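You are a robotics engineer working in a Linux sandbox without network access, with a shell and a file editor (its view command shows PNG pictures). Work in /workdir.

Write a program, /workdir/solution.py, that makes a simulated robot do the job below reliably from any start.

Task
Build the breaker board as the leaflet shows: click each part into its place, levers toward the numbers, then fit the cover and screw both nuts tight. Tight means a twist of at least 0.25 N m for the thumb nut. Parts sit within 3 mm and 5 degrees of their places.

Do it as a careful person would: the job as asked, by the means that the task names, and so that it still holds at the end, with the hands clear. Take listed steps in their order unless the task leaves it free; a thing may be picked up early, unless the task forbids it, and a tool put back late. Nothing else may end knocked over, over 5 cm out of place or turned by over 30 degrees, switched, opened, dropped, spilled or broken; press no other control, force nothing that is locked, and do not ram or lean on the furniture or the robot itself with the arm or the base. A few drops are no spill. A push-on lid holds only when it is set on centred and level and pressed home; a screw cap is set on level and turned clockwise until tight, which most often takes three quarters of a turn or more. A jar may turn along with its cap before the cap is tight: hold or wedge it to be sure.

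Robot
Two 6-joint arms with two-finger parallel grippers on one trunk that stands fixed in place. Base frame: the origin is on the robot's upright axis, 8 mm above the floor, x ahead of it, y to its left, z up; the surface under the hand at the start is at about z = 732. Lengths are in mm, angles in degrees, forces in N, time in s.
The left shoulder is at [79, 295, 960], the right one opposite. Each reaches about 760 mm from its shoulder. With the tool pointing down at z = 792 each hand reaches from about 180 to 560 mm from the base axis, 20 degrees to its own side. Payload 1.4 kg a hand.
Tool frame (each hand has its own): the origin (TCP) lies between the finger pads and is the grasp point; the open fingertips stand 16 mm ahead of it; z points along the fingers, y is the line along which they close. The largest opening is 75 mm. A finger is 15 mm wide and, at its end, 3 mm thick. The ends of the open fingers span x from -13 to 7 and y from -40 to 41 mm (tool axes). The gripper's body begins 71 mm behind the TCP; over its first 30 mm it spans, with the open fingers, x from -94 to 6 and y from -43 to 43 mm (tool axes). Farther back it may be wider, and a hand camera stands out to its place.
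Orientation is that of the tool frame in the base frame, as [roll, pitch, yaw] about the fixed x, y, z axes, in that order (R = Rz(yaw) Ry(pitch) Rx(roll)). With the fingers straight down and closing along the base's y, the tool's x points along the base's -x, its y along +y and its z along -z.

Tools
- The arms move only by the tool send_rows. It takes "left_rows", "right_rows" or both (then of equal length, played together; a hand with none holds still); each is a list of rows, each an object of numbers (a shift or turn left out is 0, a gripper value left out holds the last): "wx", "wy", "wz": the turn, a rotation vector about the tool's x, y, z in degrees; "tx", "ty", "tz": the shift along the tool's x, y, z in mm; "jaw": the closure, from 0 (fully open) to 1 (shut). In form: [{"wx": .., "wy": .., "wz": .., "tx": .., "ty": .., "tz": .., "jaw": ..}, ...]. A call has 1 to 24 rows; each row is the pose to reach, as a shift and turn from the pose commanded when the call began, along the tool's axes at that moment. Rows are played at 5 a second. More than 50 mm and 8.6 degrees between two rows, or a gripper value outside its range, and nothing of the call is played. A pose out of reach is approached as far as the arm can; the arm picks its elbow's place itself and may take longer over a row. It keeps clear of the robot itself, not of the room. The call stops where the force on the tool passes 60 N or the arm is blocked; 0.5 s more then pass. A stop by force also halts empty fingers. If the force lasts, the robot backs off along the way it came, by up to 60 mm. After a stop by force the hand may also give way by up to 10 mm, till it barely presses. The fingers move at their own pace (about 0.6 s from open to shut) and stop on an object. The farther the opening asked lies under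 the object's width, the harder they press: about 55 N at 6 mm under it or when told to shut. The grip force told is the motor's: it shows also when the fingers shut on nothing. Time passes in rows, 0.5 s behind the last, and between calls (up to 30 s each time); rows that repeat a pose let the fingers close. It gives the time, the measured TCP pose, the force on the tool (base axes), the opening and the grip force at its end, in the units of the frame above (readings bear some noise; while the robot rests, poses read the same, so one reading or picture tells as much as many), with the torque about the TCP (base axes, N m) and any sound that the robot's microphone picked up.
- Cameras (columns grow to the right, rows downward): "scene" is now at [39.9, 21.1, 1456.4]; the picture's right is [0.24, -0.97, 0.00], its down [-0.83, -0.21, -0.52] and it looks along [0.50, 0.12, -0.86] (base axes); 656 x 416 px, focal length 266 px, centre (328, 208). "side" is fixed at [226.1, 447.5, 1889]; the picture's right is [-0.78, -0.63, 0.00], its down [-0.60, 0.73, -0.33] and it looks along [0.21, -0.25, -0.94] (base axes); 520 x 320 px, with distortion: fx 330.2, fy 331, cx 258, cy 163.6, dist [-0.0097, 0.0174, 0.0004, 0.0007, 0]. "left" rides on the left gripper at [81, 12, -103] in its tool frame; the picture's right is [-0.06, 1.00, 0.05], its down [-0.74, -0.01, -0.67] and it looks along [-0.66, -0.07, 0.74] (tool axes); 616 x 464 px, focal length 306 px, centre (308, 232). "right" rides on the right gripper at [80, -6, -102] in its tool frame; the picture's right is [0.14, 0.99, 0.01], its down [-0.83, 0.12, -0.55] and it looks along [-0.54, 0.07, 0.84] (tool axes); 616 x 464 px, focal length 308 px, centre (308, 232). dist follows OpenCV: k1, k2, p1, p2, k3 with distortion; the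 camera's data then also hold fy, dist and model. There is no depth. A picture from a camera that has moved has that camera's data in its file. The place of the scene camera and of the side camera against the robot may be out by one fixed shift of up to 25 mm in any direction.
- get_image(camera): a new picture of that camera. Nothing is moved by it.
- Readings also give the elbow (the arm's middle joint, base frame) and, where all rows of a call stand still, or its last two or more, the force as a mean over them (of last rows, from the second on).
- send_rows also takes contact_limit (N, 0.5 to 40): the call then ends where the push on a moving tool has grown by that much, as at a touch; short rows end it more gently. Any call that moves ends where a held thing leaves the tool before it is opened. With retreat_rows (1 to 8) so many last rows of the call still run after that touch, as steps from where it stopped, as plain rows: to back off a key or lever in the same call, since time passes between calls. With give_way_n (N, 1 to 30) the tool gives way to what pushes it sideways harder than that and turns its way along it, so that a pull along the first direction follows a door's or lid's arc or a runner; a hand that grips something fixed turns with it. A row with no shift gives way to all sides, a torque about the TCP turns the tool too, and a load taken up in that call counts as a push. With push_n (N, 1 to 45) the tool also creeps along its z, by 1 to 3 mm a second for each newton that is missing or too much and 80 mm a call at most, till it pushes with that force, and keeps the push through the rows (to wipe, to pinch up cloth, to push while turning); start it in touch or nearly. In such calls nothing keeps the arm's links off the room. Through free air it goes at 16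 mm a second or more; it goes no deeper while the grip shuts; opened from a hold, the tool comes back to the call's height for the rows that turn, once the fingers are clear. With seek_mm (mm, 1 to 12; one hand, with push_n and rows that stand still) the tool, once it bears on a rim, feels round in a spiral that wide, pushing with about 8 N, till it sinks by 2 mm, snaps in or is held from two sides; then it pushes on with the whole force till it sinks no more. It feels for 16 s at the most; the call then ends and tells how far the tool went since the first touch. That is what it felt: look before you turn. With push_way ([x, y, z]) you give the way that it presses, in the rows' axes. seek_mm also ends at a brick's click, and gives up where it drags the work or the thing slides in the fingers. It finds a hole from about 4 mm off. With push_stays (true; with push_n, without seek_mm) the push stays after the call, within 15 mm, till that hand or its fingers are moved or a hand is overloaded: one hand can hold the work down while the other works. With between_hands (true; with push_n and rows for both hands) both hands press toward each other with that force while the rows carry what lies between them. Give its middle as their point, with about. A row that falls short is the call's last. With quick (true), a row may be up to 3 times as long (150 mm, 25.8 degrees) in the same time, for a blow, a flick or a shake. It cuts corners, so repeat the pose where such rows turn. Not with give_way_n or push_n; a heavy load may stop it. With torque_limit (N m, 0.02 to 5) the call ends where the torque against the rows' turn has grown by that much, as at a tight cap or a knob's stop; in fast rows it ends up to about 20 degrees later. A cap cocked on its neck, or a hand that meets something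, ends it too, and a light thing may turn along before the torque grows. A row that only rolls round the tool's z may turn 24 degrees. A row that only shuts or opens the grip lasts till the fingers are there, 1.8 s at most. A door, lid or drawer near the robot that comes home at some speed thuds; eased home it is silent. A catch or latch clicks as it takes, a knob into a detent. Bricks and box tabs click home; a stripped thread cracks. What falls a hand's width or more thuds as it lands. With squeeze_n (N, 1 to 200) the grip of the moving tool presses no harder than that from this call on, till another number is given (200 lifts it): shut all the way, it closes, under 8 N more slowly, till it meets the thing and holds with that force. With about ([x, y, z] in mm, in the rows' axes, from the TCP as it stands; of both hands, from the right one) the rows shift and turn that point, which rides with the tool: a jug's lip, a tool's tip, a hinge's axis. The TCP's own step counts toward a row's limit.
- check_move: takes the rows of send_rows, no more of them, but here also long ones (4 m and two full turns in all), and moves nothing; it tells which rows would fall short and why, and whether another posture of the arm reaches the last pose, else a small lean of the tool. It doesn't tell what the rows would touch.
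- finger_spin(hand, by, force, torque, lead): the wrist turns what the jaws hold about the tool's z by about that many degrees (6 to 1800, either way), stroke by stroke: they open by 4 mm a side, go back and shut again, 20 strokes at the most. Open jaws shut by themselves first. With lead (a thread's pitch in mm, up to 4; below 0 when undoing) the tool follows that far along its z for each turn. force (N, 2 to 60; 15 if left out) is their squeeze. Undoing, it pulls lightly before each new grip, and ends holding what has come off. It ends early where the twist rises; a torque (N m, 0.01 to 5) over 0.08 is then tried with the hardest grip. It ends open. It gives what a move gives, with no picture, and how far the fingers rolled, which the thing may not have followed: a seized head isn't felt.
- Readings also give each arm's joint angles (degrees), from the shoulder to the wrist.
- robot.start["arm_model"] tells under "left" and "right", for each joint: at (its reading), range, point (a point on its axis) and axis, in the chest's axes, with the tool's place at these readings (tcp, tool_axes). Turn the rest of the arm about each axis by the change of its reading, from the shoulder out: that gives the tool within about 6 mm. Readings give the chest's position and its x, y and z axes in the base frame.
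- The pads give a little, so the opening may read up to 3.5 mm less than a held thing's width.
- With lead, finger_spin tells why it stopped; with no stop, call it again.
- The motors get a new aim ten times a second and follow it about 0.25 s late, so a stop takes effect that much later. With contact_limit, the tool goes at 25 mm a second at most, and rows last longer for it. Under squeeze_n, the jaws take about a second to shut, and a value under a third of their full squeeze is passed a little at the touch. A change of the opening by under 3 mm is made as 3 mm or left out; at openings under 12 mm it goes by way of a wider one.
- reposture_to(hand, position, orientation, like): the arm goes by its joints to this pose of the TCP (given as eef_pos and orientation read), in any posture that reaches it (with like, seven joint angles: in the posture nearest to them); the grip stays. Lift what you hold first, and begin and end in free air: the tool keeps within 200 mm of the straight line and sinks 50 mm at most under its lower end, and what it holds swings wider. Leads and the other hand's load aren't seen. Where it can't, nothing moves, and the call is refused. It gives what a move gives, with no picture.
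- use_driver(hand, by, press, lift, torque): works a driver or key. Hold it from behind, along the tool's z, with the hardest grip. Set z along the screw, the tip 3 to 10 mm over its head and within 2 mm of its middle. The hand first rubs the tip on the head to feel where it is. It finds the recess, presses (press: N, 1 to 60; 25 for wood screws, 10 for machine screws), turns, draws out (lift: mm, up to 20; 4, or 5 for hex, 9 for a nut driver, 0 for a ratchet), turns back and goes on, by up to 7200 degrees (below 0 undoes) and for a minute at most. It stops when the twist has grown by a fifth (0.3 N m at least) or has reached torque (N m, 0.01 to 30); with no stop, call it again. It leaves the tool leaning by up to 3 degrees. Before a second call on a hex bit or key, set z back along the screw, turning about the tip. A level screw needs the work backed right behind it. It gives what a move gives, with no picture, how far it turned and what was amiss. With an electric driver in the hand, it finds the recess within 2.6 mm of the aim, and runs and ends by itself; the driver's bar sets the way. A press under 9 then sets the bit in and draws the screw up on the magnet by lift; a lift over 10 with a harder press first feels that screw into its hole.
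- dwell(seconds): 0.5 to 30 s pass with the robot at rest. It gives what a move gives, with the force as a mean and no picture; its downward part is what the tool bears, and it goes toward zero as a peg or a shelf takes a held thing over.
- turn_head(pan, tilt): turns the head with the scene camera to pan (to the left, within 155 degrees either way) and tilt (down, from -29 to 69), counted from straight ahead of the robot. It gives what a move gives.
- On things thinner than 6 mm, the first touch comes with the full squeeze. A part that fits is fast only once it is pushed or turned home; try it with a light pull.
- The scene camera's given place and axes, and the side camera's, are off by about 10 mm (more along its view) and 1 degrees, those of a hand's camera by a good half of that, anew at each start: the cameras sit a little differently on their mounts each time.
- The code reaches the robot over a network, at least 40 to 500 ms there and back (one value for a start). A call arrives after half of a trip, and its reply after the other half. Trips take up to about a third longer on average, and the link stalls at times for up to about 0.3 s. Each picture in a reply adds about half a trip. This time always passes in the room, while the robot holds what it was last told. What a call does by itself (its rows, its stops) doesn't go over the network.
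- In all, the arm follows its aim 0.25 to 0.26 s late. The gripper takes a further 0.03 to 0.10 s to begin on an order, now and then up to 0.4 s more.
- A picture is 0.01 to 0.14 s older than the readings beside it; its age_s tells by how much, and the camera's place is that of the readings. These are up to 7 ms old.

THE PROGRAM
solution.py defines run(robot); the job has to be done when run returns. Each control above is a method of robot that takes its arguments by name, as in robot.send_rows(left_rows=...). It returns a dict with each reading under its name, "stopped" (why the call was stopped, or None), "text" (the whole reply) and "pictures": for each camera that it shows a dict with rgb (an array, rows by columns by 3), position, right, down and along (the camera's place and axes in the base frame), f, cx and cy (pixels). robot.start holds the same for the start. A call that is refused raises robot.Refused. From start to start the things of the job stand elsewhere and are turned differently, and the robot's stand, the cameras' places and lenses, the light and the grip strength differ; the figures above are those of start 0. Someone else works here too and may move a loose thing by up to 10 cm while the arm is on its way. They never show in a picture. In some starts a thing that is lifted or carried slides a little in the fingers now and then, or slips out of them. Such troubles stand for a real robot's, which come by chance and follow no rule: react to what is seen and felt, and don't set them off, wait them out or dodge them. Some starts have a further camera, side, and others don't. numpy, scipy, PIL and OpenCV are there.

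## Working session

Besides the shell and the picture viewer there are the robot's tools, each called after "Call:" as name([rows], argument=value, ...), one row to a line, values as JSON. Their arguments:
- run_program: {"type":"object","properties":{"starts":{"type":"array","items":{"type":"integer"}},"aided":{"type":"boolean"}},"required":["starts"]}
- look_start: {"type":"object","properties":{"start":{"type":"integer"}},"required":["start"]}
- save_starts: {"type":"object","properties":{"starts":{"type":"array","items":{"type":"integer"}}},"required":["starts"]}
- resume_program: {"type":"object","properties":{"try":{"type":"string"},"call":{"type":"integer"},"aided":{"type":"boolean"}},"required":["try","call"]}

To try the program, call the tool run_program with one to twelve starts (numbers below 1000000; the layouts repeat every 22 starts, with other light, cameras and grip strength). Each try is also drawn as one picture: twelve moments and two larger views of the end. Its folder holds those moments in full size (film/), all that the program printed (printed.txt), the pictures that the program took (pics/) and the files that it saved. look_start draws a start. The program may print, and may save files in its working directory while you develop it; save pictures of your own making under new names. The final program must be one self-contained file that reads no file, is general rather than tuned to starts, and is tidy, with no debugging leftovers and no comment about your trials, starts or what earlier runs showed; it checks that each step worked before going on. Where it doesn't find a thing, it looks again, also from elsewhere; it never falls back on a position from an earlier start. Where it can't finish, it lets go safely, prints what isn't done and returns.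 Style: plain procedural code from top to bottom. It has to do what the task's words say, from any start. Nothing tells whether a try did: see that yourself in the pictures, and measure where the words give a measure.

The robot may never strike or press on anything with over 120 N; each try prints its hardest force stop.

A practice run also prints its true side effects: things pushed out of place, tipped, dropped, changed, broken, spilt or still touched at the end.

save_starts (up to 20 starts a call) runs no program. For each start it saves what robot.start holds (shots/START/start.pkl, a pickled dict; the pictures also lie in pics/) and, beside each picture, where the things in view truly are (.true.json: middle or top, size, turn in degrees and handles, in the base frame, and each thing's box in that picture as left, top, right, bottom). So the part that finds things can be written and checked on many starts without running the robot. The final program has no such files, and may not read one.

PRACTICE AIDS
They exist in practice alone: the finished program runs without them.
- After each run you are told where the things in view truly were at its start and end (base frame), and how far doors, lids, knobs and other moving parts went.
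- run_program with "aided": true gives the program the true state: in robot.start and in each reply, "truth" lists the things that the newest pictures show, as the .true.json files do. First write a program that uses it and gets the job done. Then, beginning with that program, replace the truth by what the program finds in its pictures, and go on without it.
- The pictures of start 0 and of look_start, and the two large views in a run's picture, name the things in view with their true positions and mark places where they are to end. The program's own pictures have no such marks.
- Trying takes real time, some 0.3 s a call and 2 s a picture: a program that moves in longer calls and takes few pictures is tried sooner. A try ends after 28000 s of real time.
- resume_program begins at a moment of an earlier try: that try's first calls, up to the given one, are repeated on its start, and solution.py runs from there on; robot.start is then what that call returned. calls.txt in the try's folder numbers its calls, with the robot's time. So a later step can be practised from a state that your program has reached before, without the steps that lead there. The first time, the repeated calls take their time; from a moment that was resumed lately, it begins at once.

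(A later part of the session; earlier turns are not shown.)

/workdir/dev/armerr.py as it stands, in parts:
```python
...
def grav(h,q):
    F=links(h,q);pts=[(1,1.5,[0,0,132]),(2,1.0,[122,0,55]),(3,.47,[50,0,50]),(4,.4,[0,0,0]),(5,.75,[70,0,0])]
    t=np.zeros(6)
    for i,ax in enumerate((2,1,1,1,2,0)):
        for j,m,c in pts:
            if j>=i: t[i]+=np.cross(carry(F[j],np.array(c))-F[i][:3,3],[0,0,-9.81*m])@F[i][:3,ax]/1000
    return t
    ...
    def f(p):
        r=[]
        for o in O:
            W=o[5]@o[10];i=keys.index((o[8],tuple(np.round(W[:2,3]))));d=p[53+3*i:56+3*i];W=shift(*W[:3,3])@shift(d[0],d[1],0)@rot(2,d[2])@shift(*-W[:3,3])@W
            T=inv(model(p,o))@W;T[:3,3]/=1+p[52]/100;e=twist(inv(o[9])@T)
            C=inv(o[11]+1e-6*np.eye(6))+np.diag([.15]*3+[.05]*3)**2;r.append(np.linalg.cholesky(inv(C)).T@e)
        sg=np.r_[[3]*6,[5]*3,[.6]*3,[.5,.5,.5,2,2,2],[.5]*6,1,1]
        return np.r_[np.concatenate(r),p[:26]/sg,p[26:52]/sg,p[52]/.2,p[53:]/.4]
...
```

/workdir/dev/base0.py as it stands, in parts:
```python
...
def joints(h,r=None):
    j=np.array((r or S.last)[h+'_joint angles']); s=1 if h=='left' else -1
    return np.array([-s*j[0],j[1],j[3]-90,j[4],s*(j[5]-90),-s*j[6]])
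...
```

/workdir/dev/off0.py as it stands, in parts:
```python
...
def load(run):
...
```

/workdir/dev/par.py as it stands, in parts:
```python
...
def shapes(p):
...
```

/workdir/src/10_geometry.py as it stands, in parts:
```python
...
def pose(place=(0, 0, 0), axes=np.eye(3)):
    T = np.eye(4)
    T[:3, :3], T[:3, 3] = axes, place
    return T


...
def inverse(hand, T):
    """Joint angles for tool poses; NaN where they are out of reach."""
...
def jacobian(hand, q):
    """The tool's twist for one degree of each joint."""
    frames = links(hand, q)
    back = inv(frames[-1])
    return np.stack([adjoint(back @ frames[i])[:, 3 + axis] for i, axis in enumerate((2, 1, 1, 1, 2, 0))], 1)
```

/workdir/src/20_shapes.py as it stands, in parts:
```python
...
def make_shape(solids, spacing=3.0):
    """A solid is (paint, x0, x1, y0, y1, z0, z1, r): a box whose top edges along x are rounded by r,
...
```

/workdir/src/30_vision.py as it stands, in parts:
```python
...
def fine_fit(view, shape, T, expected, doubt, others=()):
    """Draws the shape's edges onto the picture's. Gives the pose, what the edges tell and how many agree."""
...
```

```bash
cd /workdir
cat > /tmp/b.py <<'EOF'
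exec(open('/workdir/dev/off0.py').read())
exec(open('dev/armerr.py').read().split("obs=")[0].split("\n",1)[1]+"def grav"+open('dev/armerr.py').read().split("def grav")[1].split("for run in")[0])
for run in('005_start4','005_start7','006_start4','006_start3'):
  L=pickle.load(open(f'runs/{run}/log.pkl','rb'))
  for h in HANDS:
    X=[];last=None
    for e in L:
        if e['kind']!='move' or e['h']!=h: continue
        r=e['r'];T=pose(r[h+'_eef_pos'],Rotation.from_euler('xyz',r[h+'_orientation'],degrees=True).as_matrix());q=joints(h,r);R=T[:3,:3];c=inverse(h,e['cmd'])
        tau=jacobian(h,q).T@np.r_[R.T@r[h+'_wrist_force']*57.3/1000,R.T@r[h+'_torque']]
        X.append(np.r_[c-q,tau,grav(h,q),c-(c if last is None else last)]);last=c
    if not X: continue
    X=np.array(X);X=X[np.abs(X[:,:6]).max(1)<4];print(run,h,len(X),'K Nm/rad',-57.3*(X[:,:6]*X[:,6:12]).sum(0)/(X[:,:6]**2).sum(0))
    o=''
    for j in range(6):
        m=np.abs(X[:,18+j])>4.5;s=np.sign(X[m,18+j]);g=X[m,12+j];A=np.c_[s,s*0+1,s*(g-[0,9,5][j]),g-[0,9,5][j]] if j in(1,2) else np.c_[s,s*0+1];c=np.linalg.lstsq(A,X[m,j],rcond=None)[0];o+=' %s sd%.2f'%(c,(A@c-X[m,j]).std())
    print(o)
obs=pickle.load(open('/tmp/obs.pkl','rb'));import json;sh=make_shape(*shapes(json.load(open('dev/P.json')))['plate'])
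for run in('006_start4','006_start3'):
    V,th=load(run);V={v.i:v for v in V}
    for h in HANDS:
        out=[]
        for e in(-.04,-.02,-.01,0,.01,.02,.04):
            m=[]
            for o in obs:
                if o[0]==run and o[2]==h and o[8]=='plate':
                    v=V[o[1]];f0=v.f;v.f*=1+e;T=o[9].copy();T[2,3]*=1+e;f=fine_fit(v,sh,T,T,np.eye(6)*100);f=fine_fit(v,sh,f.T,T,np.eye(6)*100);v.f=f0;m.append(np.minimum(np.abs(f.miss),1).mean())
            out.append(np.mean(m))
        print(run,h,np.round(out,3)*100)
EOF
python3 /tmp/b.py | sed 's/  */ /g'
```

```text
005_start4 left 41 K Nm/rad [ 21.66 -30.78 109.93 -80.9 13.77 14.06]
 [0.42 0.01] sd0.11 [ 2.91 1.17 -0.68 -0.85] sd0.16 [ 6.58 -6.01 -9.3 9.65] sd0.18 [ 1.27 -0.03] sd0.21 [1.32 0.02] sd0.06 [0.9 0.02] sd0.12
005_start7 left 41 K Nm/rad [ 18.49 -29.34 123.01 -83.24 11.94 11.98]
 [0.32 0.01] sd0.14 [ 1.14 -0.47 0.37 0.2 ] sd0.10 [-0.18 0.77 2.21 -1.94] sd0.12 [ 1.21 -0.11] sd0.18 [ 1.32 -0.05] sd0.11 [0.99 0.16] sd0.14
006_start4 left 54 K Nm/rad [ 51.95 -25.66 110.56 -39.35 -5.45 6.01]
 [ 0.45 -0.09] sd0.19 [ 1.66 -0.24 0.16 0.01] sd0.21 [ 1.08 -0.14 0.2 -0.19] sd0.33 [ 1.37 -0.09] sd0.29 [ 1.19 -0.01] sd0.12 [ 1.46 -0.14] sd0.41
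006_start4 right 26 K Nm/rad [ 40.23 -39.41 124.43 -58.97 -0.69 8.7 ]
 [0.28 0.01] sd0.14 [ 1.47 -0.37 0.2 0.06] sd0.22 [ 0.85 0.06 0.66 -0.74] sd0.35 [ 1.18 -0.01] sd0.34 [ 0.45 -0.45] sd0.00 [1.6 0.06] sd0.29
006_start3 left 23 K Nm/rad [ 43.73 -18.3 106.93 -18.19 -3.08 11.2 ]
 [0.33 0.08] sd0.16 [ 1.61 -0.24 0.11 -0.07] sd0.15 [ 0.86 -0.05 0.64 -0.32] sd0.28 [ 1.41 -0.03] sd0.33 [0.51 0.51] sd0.00 [ 1.4 -0.04] sd0.23
006_start3 right 35 K Nm/rad [ 42.67 -28.98 137.34 -52.61 -4.58 4.61]
 [ 0.37 -0.04] sd0.13 [ 1.54 -0.28 0.13 -0.02] sd0.16 [ 1.02 -0.15 0.11 -0.14] sd0.16 [1.25 0.02] sd0.17 [0. 0.] sdnan [ 1.55 -0.05] sd0.27
006_start4 left [32.3 27.4 25.1 24.1 25. 26.5 31.2]
006_start4 right [31.2 27.3 26.3 25.8 26.1 27.3 30.8]
006_start3 left [36.6 29.6 26.3 24.7 25.7 28.9 36.5]
006_start3 right [40. 38.2 37.9 38. 38.5 39.1 41.2]
numpy/_core/_methods.py:222: RuntimeWarning: Degrees of freedom <= 0 for slice
  ret = _var(a, axis=axis, dtype=dtype, out=out, ddof=ddof,
numpy/_core/_methods.py:180: RuntimeWarning: invalid value encountered in divide
  arrmean = um.true_divide(arrmean, div, out=arrmean,
numpy/_core/_methods.py:214: RuntimeWarning: invalid value encountered in scalar divide
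  ret = ret.dtype.type(ret / rcount)
```

```bash
cd /workdir && ls -la . src dev && wc -l src/*.py dev/*.py solution.py
```

```text
.:
total 48
drwxr-xr-x  9 agent agent 4096 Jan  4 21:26 .
drwxr-xr-x 22 root  root  4096 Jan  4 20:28 ..
drwxr-xr-x  2 agent agent 4096 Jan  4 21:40 dev
drwxr-xr-x  2 agent agent 4096 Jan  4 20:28 pics
drwxr-xr-x  8 agent agent 4096 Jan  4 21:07 runs
drwxr-xr-x 26 agent agent 4096 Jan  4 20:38 shots
-rw-r--r--  1 agent agent 5715 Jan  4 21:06 solution.py
drwxr-xr-x  2 agent agent 4096 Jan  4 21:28 src
drwxr-xr-x  3 agent agent 4096 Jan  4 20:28 start0
drwxr-xr-x  2 agent agent 4096 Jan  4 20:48 v

dev:
total 40
drwxr-xr-x 2 agent agent 4096 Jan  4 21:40 .
drwxr-xr-x 9 agent agent 4096 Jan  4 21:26 ..
-rw-r--r-- 1 agent agent 1766 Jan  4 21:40 P.json
-rw-r--r-- 1 agent agent 2477 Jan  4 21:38 armerr.py
-rw-r--r-- 1 agent agent 3984 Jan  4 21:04 base0.py
-rw-r--r-- 1 agent agent 2732 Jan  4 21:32 dims.py
-rw-r--r-- 1 agent agent 2362 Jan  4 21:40 fing.py
-rw-r--r-- 1 agent agent  712 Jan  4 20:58 mont.py
-rw-r--r-- 1 agent agent 2164 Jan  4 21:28 off0.py
-rw-r--r-- 1 agent agent 3518 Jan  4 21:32 par.py

src:
total 32
drwxr-xr-x 2 agent agent  4096 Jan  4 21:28 .
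drwxr-xr-x 9 agent agent  4096 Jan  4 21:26 ..
-rw-r--r-- 1 agent agent  4374 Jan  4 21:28 10_geometry.py
-rw-r--r-- 1 agent agent  4024 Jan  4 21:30 20_shapes.py
-rw-r--r-- 1 agent agent 11818 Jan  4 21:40 30_vision.py
  144 src/10_geometry.py
   75 src/20_shapes.py
  228 src/30_vision.py
   40 dev/armerr.py
   82 dev/base0.py
   39 dev/dims.py
   34 dev/fing.py
   15 dev/mont.py
   35 dev/off0.py
   33 dev/par.py
  116 solution.py
  841 total
```

```bash
cd /workdir && cat src/10_geometry.py src/20_shapes.py src/30_vision.py
```

```text
"""Builds the breaker board: bars, modules, cover and thumb nuts, in the leaflet's order.

Lengths are in mm and angles in degrees. A pose is a 4 x 4 matrix; a twist is a small
change of a pose in its own axes (three shifts, three turns).
"""
from types import SimpleNamespace as Record

import cv2
import numpy as np
from scipy.spatial.transform import Rotation

S = Record()
HANDS = ('left', 'right')
OTHER = {'left': 'right', 'right': 'left'}
SIDE = {'left': 1, 'right': -1}


# ---------------------------------------------------------------- poses

def turn(vector):
    return cv2.Rodrigues(np.radians(np.asarray(vector, float)))[0]


def pose(place=(0, 0, 0), axes=np.eye(3)):
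    T = np.eye(4)
    T[:3, :3], T[:3, 3] = axes, place
    return T


def shift(x, y, z):
    return pose((x, y, z))


def rot(axis, angle):
    """Turn about x, y or z (0, 1, 2); an array of angles gives an array of poses."""
    angle = np.radians(angle)
    i, j = (axis + 1) % 3, (axis + 2) % 3
    T = np.zeros(np.shape(angle) + (4, 4))
    T[..., axis, axis] = T[..., 3, 3] = 1
    T[..., i, i] = T[..., j, j] = np.cos(angle)
    T[..., j, i] = np.sin(angle)
    T[..., i, j] = -T[..., j, i]
    return T


def inv(T):
    return np.linalg.inv(T)


def nudge(change):
    return pose(change[:3], turn(change[3:6]))


def twist(T):
    return np.r_[T[:3, 3], Rotation.from_matrix(T[:3, :3]).as_rotvec(degrees=True)]


def carry(T, points):
    return points @ np.swapaxes(T[..., :3, :3], -1, -2) + (T[..., None, :3, 3] if T.ndim > 2 else T[:3, 3])


def adjoint(T):
    """Takes a twist in the frame T into the frame that T is given in."""
    A = np.zeros((6, 6))
    A[:3, :3] = A[3:, 3:] = T[:3, :3]
    A[:3, 3:] = np.radians(np.cross(T[:3, 3], T[:3, :3].T).T)
    return A


def between(A, B, part):
    return pose(A[:3, 3] + part * (B[:3, 3] - A[:3, 3]), A[:3, :3] @ turn(part * twist(inv(A) @ B)[3:]))


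def size(v):
    return np.linalg.norm(v, axis=-1)


def unit(v):
    return v / (size(v)[..., None] + 1e-12)


def ramp(x, zero, one):
    return np.clip((x - zero) / (one - zero), 0, 1)


def wrap(angle):
    return (angle + 180) % 360 - 180


def bearing(v):
    return np.degrees(np.arctan2(v[..., 1], v[..., 0]))


def corners(low, high):
    return np.array([[x, y, z] for x in (low[0], high[0]) for y in (low[1], high[1]) for z in (low[2], high[2])], float)


# ---------------------------------------------------------------- arms

UPPER_ARM, FOREARM, WRIST, TOOL = 264.0, (245.0, 60.0), 74.0, (44.0, 0.0, 166.3)
FLANGE = rot(1, 90)
SHOULDER = {hand: np.array([60.0, 300.0 * SIDE[hand], 960.0]) for hand in HANDS}


def links(hand, q):
    """Frames of the six joints and of the tool; q is swing, shoulder, elbow, pitch, yaw, roll."""
    q = np.asarray(q, float)
    steps = ((SHOULDER[hand], 2), ((20, 0, 0), 1), ((0, 0, UPPER_ARM), 1),
             ((FOREARM[0], 0, FOREARM[1]), 1), ((WRIST, 0, 0), 2), ((0, 0, 0), 0))
    T, frames = np.eye(4), []
    for i, (place, axis) in enumerate(steps):
        T = T @ pose(place) @ rot(axis, q[..., i])
        frames.append(T)
    return frames + [T @ (FLANGE @ pose(TOOL))]


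def forward(hand, q):
    return links(hand, q)[-1]


def inverse(hand, T):
    """Joint angles for tool poses; NaN where they are out of reach."""
    wrist = T[..., :3, 3] - T[..., :3, :3] @ np.array(TOOL) - SHOULDER[hand]
    swing = bearing(wrist)
    A = rot(2, -swing) @ T @ FLANGE.T
    pitch = np.arctan2(-A[..., 2, 0], A[..., 0, 0])
    x = size(wrist[..., :2]) - 20 - WRIST * np.cos(pitch)
    z = wrist[..., 2] + WRIST * np.sin(pitch)
    span, fore = np.hypot(x, z), np.hypot(*FOREARM)
    with np.errstate(invalid='ignore'):
        shoulder = np.arctan2(x, z) - np.arccos((span ** 2 + UPPER_ARM ** 2 - fore ** 2) / (2 * span * UPPER_ARM))
        elbow = np.arccos((span ** 2 - UPPER_ARM ** 2 - fore ** 2) / (2 * UPPER_ARM * fore)) - np.arctan2(*FOREARM)
    rest = [shoulder, elbow, pitch - shoulder - elbow, np.arcsin(np.clip(A[..., 1, 0], -1, 1)),
            np.arctan2(-A[..., 1, 2], A[..., 1, 1])]
    return np.stack([swing] + [np.degrees(angle) for angle in rest], -1)


def jacobian(hand, q):
    """The tool's twist for one degree of each joint."""
    frames = links(hand, q)
    back = inv(frames[-1])
    return np.stack([adjoint(back @ frames[i])[:, 3 + axis] for i, axis in enumerate((2, 1, 1, 1, 2, 0))], 1)


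# ---------------------------------------------------------------- shapes

PAINTS = ('table', 'grey', 'white', 'slate', 'steel', 'black', 'brass',
          'red', 'orange', 'yellow', 'green', 'blue', 'purple')
ROUND = -1


def solid_edges(index, low, high, bevel, spacing):
    """Rows of: place, direction, the two faces' normals, rounding and solid, along each edge."""
    rows, axes = [], np.eye(3)
    flat = high[2] - low[2] < 0.3
    if bevel == ROUND:
        middle, radius = (low + high) / 2, (high[0] - low[0]) / 2
        for angle in np.linspace(0, 2 * np.pi, 24 if radius > 8 else 12, endpoint=False):
            out = np.array([np.cos(angle), np.sin(angle), 0])
            for z, up in ((high[2], 1), (low[2], -1))[:1 if flat else 2]:
                rows.append(np.r_[middle[:2] + radius * out[:2], z, np.cross(axes[2], out), out, up * axes[2], 0, index])
        for z in np.arange(low[2] + 2, high[2] - 1, 2.5):
            for way in (1, -1):
                rows.append(np.r_[middle[:2], z, way * axes[2], np.zeros(6), radius, index])
        return rows
    for k in range(3):
        i, j = (k + 1) % 3, (k + 2) % 3
        length = high[k] - low[k] - (0, 2, 1)[k] * bevel
        count = 0 if length < 2.9 else int(np.ceil(min(length / spacing, 7.1 * np.sqrt(length) / spacing) - 0.013))
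        for a, b in ((-1, -1), (-1, 1), (1, -1), (1, 1)):
            if flat and (a * axes[i] + b * axes[j])[2] < 0:
                continue
            radius = bevel if k == 0 and b > 0 else 0
            for n in range(count):
                place = np.zeros(3)
                place[k] = low[k] + (k == 1) * bevel + length * (n + 0.5) / count
                place[i] = high[i] - radius if a > 0 else low[i] + radius
                place[j] = high[j] - radius if b > 0 else low[j] + radius
                rows.append(np.r_[place, axes[k], a * axes[i], b * axes[j], radius, index])
    return rows


def make_shape(solids, spacing=3.0):
    """A solid is (paint, x0, x1, y0, y1, z0, z1, r): a box whose top edges along x are rounded by r,
    or an upright cylinder where r is ROUND."""
    numbers = np.array([solid[1:] for solid in solids], float)
    ends = np.sort(numbers[:, :6].reshape(-1, 3, 2))
    low, high, bevel = ends[..., 0], ends[..., 1], numbers[:, 6]
    edges = np.array([row for i in range(len(solids)) for row in solid_edges(i, low[i], high[i], bevel[i], spacing)])
    hulls = [edges[(edges[:, 13] == i) & (edges[:, 12] == 0), :3] if bevel[i] == ROUND else corners(low[i], high[i])
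             for i in range(len(solids))]
    return Record(low=low, high=high, round=np.flatnonzero(bevel == ROUND), edges=edges, hulls=hulls,
                  paint=np.array([PAINTS.index(solid[0]) for solid in solids]),
                  box=corners(low.min(0), high.max(0)), middle=(low.min(0) + high.max(0)) / 2)


def cast(shape, eye, rays):
    """First hits of rays in the shape's frame: distance in ray lengths, solid (-1: none) and face."""
    rays = np.where(np.abs(rays) < 1e-9, 1e-9, rays)
    near, far = [], []
    for k in range(3):
        a = (shape.low[:, k] - eye[k]) / rays[:, k, None]
        b = (shape.high[:, k] - eye[k]) / rays[:, k, None]
        near.append(np.minimum(a, b))
        far.append(np.maximum(a, b))
    for i in shape.round:
        start = eye[:2] - (shape.low[i, :2] + shape.high[i, :2]) / 2
        a, b = (rays[:, :2] ** 2).sum(1), rays[:, :2] @ start
        root = b * b - a * (start @ start - (shape.high[i, 0] - shape.low[i, 0]) ** 2 / 4)
        root = np.sign(root) * np.sqrt(np.abs(root))
        near[0][:, i] = near[1][:, i] = (-b - root) / a
        far[0][:, i] = far[1][:, i] = (-b + root) / a
    enter = np.maximum(np.maximum(near[0], near[1]), near[2])
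    enter[(enter > np.minimum(np.minimum(far[0], far[1]), far[2])) | (enter < 0)] = 1e6
    solid, each = enter.argmin(1), np.arange(len(rays))
    distance = enter[each, solid]
    return distance, np.where(distance < 1e6, solid, -1), np.argmax([n[each, solid] for n in near], 0)


# ---------------------------------------------------------------- pictures

def make_view(picture, white):
    """A picture with its colour cast taken out, and the camera's data."""
    rgb = cv2.GaussianBlur(picture['rgb'].astype(np.float32), (0, 0), 0.6)
    burnt = ramp(rgb.min(2, keepdims=True), 205, 245)
    rgb = (rgb / (white * (1 - burnt) + burnt)).astype(np.float32)
    hue, saturation, value = cv2.split(cv2.cvtColor(cv2.GaussianBlur(rgb, (0, 0), 0.6), cv2.COLOR_RGB2HSV))
    axes = np.c_[picture['right'], picture['down'], picture['along']]
    return Record(rgb=rgb, hue=hue, saturation=saturation * value / (value + 4), value=value, maps={},
                  told=pose(picture['position'], Rotation.from_matrix(axes).as_matrix()), f=picture['f'],
                  centre=np.array([picture['cx'], picture['cy']]) - 0.5, free=np.ones(value.shape, np.float32),
                  table=(30.0, 0.38, 110.0))


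def project(view, points):
    return view.f * points[..., :2] / np.maximum(points[..., 2:], 5) + view.centre


def sample(image, pixels):
    pixels = np.asarray(pixels, np.float32)
    grid = pixels if pixels.ndim == 3 else pixels[None]
    out = cv2.remap(image, np.ascontiguousarray(grid), None, cv2.INTER_LINEAR)
    return out if pixels.ndim == 3 else out[0]


def fill(image, pixels, value):
    hull = cv2.convexHull(np.round(np.clip(pixels, -4000, 4000) * 16).astype(np.int32))
    cv2.fillConvexPoly(image, hull, value, cv2.LINE_8, 4)


def learn_table(view, where):
    chosen = (where > 0) & (np.abs(wrap(view.hue - 32)) < 35) & (view.saturation > 0.12)
    if chosen.sum() > 500:
        hue, saturation, value = (layer[chosen][::7] for layer in (view.hue, view.saturation, view.value))
        view.table = (float(np.median(wrap(hue))), float(np.median(saturation)), float(np.median(value)))
    view.maps = {}


def likeness(view, paint):
    """How well each pixel fits a paint, from 0 to 1."""
    if paint in view.maps:
        return view.maps[paint]
    name, sat = PAINTS[paint], view.saturation
    table_hue, table_sat, table_value = view.table
    light = view.value / table_value

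    def tint(hue, width, pale, full):
        return ramp(np.abs(wrap(view.hue - hue)), width + 7, width) * ramp(sat, pale, full)

    strong = max(table_sat + 0.08, 0.46)
    plain = ramp(sat * ramp(np.abs(wrap(view.hue - table_hue)), 90, 40), 0.75 * table_sat, 0.35 * table_sat)
    plain = plain * ramp(sat, 0.40, 0.24)
    if name == 'table':
        out = tint(table_hue, 22, 0.35 * table_sat, 0.75 * table_sat) * ramp(sat, table_sat + 0.3, table_sat + 0.14)
    elif name == 'grey':
        out = plain * ramp(light, 0.42, 0.65)
    elif name == 'white':
        out = plain * ramp(light, 0.5, 1.35)
    elif name == 'slate':
        out = plain * ramp(light, 0.3, 0.6)
    elif name == 'steel':
        out = plain * ramp(light, 0.25, 0.5)
    elif name == 'black':
        out = ramp(light, 0.75, 0.4) * ramp(sat * light, 0.17, 0.08)
    elif name == 'brass':
        out = tint(43, 15, table_sat + 0.07, table_sat + 0.22)
    else:
        out = tint(*{'red': (0, 15, strong, strong + 0.14), 'orange': (22, 8, strong, strong + 0.16),
                     'yellow': (49, 11, strong, strong + 0.16), 'green': (132, 30, 0.22, 0.4),
                     'blue': (222, 17, 0.3, 0.48), 'purple': (272, 19, 0.24, 0.4)}[name])
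    view.maps[paint] = out.astype(np.float32)
    return view.maps[paint]


def soft_likeness(view, paint, blur):
    if (paint, blur) not in view.maps:
        width = (2 * blur + 1,) * 2
        view.maps[paint, blur] = cv2.blur(cv2.blur(likeness(view, paint), width), width)
    return view.maps[paint, blur]


def facing_edges(shape, eye):
    """Edge points that the shape itself doesn't hide: rows, places, the way across and the paints on both sides."""
    E = shape.edges
    sight = unit(E[:, :3] - eye)
    first, second = (sight * E[:, 6:9]).sum(1) < 0, (sight * E[:, 9:12]).sum(1) < 0
    rows = np.flatnonzero(first | second | ~E[:, 6:9].any(1))
    E, sight, crease = E[rows], sight[rows], (first & second)[rows]
    outward = unit(E[:, 6:9] + E[:, 9:12])
    across = unit(np.cross(E[:, 3:6], sight))
    across *= np.where((across * outward).sum(1) < 0, -1, 1)[:, None]
    X = E[:, :3] + E[:, 12:13] * np.where(crease[:, None], outward, across)
    if shape.low is None:
        return rows, X, across, np.outer(shape.paint, np.ones(len(X), int))
    aside = across * (0.2 + 0.45 * E[:, 12:13])
    depth, solid, face = (a.reshape(2, -1) for a in cast(shape, eye, np.r_[X - aside, X + aside] - eye))
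    depth = (depth - 1) * size(X - eye)
    paint = np.where(solid < 0, 0, shape.paint[solid])
    slack = 1.5 + 1.5 * E[:, 12]
    keep = (solid == E[:, 13]).any(0) & (depth.min(0) > -slack) & (solid[0] >= 0)
    keep &= (paint[0] != paint[1]) | (face[0] != face[1]) | (np.abs(depth[0] - depth[1]) > 4 * slack)
    keep &= ~(crease & (solid[0] == solid[1]) & (E[:, 12] > 0.7)) & (paint != PAINTS.index('black')).any(0)
    return rows[keep], X[keep], across[keep], paint[:, keep]


def visible_edges(view, shape, T, others=(), masked=True):
    """The shape's edges that show at the pose T in the camera's frame; others may hide them."""
    rows, X, across, paint = facing_edges(shape, inv(T)[:3, 3] / S.scale)
    Y = carry(T, X * S.scale)
    pixel = project(view, Y)
    keep = (Y[:, 2] > 30) & (np.abs(pixel - view.centre) < view.centre - 3).all(1)
    if masked and keep.any():
        keep &= sample(view.free, pixel) > 0.99
    for other, place in others:
        if keep.any():
            back = inv(place)
            keep[keep] = cast(other, back[:3, 3] / S.scale, Y[keep] @ back[:3, :3].T / S.scale)[0] > 0.995
    X, Y, pixel = X[keep] * S.scale, Y[keep], pixel[keep]
    normal = across[keep] @ T[:3, :3].T
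    slope = across[keep] * (view.f / Y[:, 2] / size(normal[:, :2]))[:, None]
    return Record(rows=rows[keep], X=X, Y=Y, pixel=pixel, normal=unit(normal[:, :2]), paint=paint[:, keep],
                  J=np.c_[slope, np.radians(np.cross(X, slope))])


def edge_points(view, edges, reach):
    """For each edge, its three likeliest offsets in pixels and how much each counts."""
    steps = np.arange(-reach - 2, reach + 2.01, 0.5)
    grid = edges.pixel[:, None] + steps[:, None] * edges.normal[:, None]
    along = edges.normal[:, None, ::-1] * [1, -1]
    colour = sum(sample(view.rgb, grid + k * along) for k in (-1, 0, 1)) / 3
    rise = size(colour[:, 2:] - colour[:, :-2])
    fit = np.zeros((2,) + grid.shape[:2])
    for paint in np.unique(edges.paint):
        rows = (edges.paint == paint).any(0)
        values = sample(likeness(view, paint), grid[rows])
        for side in (0, 1):
            fit[side, edges.paint[side] == paint] = values[edges.paint[side, rows] == paint]
    outside = edges.paint[1] == 0
    fit[1, outside] = np.maximum(fit[1, outside], 1 - 0.7 * fit[0, outside])
    before, peak, after = rise[:, 2:-4], rise[:, 3:-3], rise[:, 4:-2]
    value = colour.mean(2)
    contrast = peak / (value[:, 4:-4] + 25)
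    worth = ramp(contrast, 0.015, 0.09) * (0.2 + 0.8 * fit[0, :, :-8]) * (0.2 + 0.8 * fit[1, :, 8:])
    shade = np.select([edges.paint == PAINTS.index('black'), edges.paint == PAINTS.index('white')], [-1, 1])
    wrong = (shade[1] - shade[0])[:, None] * (value[:, 5:-3] - value[:, 3:-5]) < 0
    worth *= np.where(wrong, np.where(outside[:, None], 0.6, 0.05), 1) * (peak >= before) * (peak > after)
    worth *= sample(view.free, grid[:, 4:-4]) > 0.99
    offset = steps[4:-4] + np.clip(0.25 * (before - after) / np.minimum(before - 2 * peak + after, -1e-6), -0.3, 0.3)
    best = np.argsort(-worth * (1 - 0.4 * np.abs(offset) / reach), 1)[:, :3]
    return np.take_along_axis(offset, best, 1), np.take_along_axis(worth, best, 1)


def rough_fit(view, shape, T, doubt, others=()):
    """Searches the poses that the doubt (a twist's covariance) allows for the best match of paints."""
    values, vectors = np.linalg.eigh(doubt)
    root = vectors * np.sqrt(np.maximum(values, 1e-12))
    tries = S.random.normal(size=(1200, 6)) * 1.25
    tries[0] = 0
    best, blur = np.zeros(6), None
    for _ in range(6):
        now = T @ nudge(root @ best)
        edges = visible_edges(view, shape, now, others, masked=False)
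        rows = np.flatnonzero(edges.paint[0] != edges.paint[1])
        if len(rows) < 8:
            break
        rows = S.random.permutation(rows)[:150]
        X, Y, normal, paints = edges.X[rows], edges.Y[rows], edges.normal[rows], edges.paint[:, rows]
        if blur is None:
            blur = min(np.median(size(edges.J @ root)) / 2.5, np.ptp(edges.pixel, axis=0).min() / 8, 7)
        width = int(max(1, round(blur)))
        moves = [project(view, carry(now @ nudge(0.01 * way), X)) - edges.pixel[rows] for way in root.T]
        pixel = (project(view, Y) + np.tensordot(tries - best, 100 * np.array(moves), 1)).astype(np.float32)
        gain = np.zeros(pixel.shape[:2], np.float32)
        for paint in np.unique(paints):
            use = (paints == paint).any(0)
            step = (normal[use] * (width + 0.7) * np.where(paints[0, use] == paint, -1, 1)[:, None]).astype(np.float32)
            image = soft_likeness(view, paint, width)
            gain[:, use] += sample(image, pixel[:, use] + step) - sample(image, pixel[:, use] - step)
        free = sample(view.free, pixel)
        score = (gain * free + 0.15 * (1 - free)).mean(1) - 0.004 * (tries ** 2).sum(1)
        elite = tries[np.argsort(-score)[:25]]
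        best = elite[0]
        spread = np.linalg.cholesky(np.cov(elite.T) + 1e-5 * np.eye(6))
        tries = elite[S.random.integers(0, 25, 400) ** 2 // 25] + 0.6 * S.random.normal(size=(400, 6)) @ spread.T
        tries[0] = best
        blur *= 0.65
    return T @ nudge(root @ best)


def fine_fit(view, shape, T, expected, doubt, others=()):
    """Draws the shape's edges onto the picture's. Gives the pose, what the edges tell and how many agree."""
    prior = inv(doubt + 1e-8 * np.eye(6))
    for reach, widths in ((5, (3.0, 2.2, 1.6, 1.2)), (3, (1.2, 0.9, 0.7, 0.7))):
        edges = visible_edges(view, shape, T, others)
        if len(edges.rows) < 10:
            return None
        offsets, worth = edge_points(view, edges, reach)
        each, step, off = np.arange(len(offsets)), np.zeros(6), twist(inv(expected) @ T)
        trust = 4 / (1 + len(each) / 60)
        for width in widths:
            miss = offsets - (edges.J @ step)[:, None]
            weights = worth / (1 + (miss / width) ** 2) ** 2
            choice = weights.argmax(1)
            weight, offset = weights[each, choice], offsets[each, choice]
            H, g = trust * (edges.J.T * weight) @ edges.J, trust * edges.J.T @ (weight * offset)
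            step = np.linalg.solve(H + prior, g - prior @ off)
        T = T @ nudge(step)
    miss = offset - edges.J @ step
    agree = ramp(worth[each, choice], 0.05, 0.4) * ramp(np.abs(miss), 1.6, 0.7)
    telling = np.where(edges.paint[0] != edges.paint[1], 1, 0.3)
    off = twist(inv(expected) @ T)
    return Record(T=T, H=H, g=g - H @ step, match=agree @ telling / telling.sum(), count=telling.sum(),
                  strain=off @ prior @ off, edges=edges, miss=miss, weight=weight)


def fit_shape(view, shape, T, doubt, others=(), good=0.7):
    """The best fit near the pose T in the camera's frame, or None where too little shows."""
    fits = [fine_fit(view, shape, T, T, doubt, others)]
    for _ in range(2):
        if fits[-1] is not None and fits[-1].match > good:
            break
        fits.append(fine_fit(view, shape, rough_fit(view, shape, T, doubt, others), T, doubt, others))
        good -= 0.1
    fits = [fit for fit in fits if fit is not None]
    return max(fits, key=lambda fit: fit.match * fit.count / (fit.count + 10) - 0.002 * fit.strain, default=None)
```

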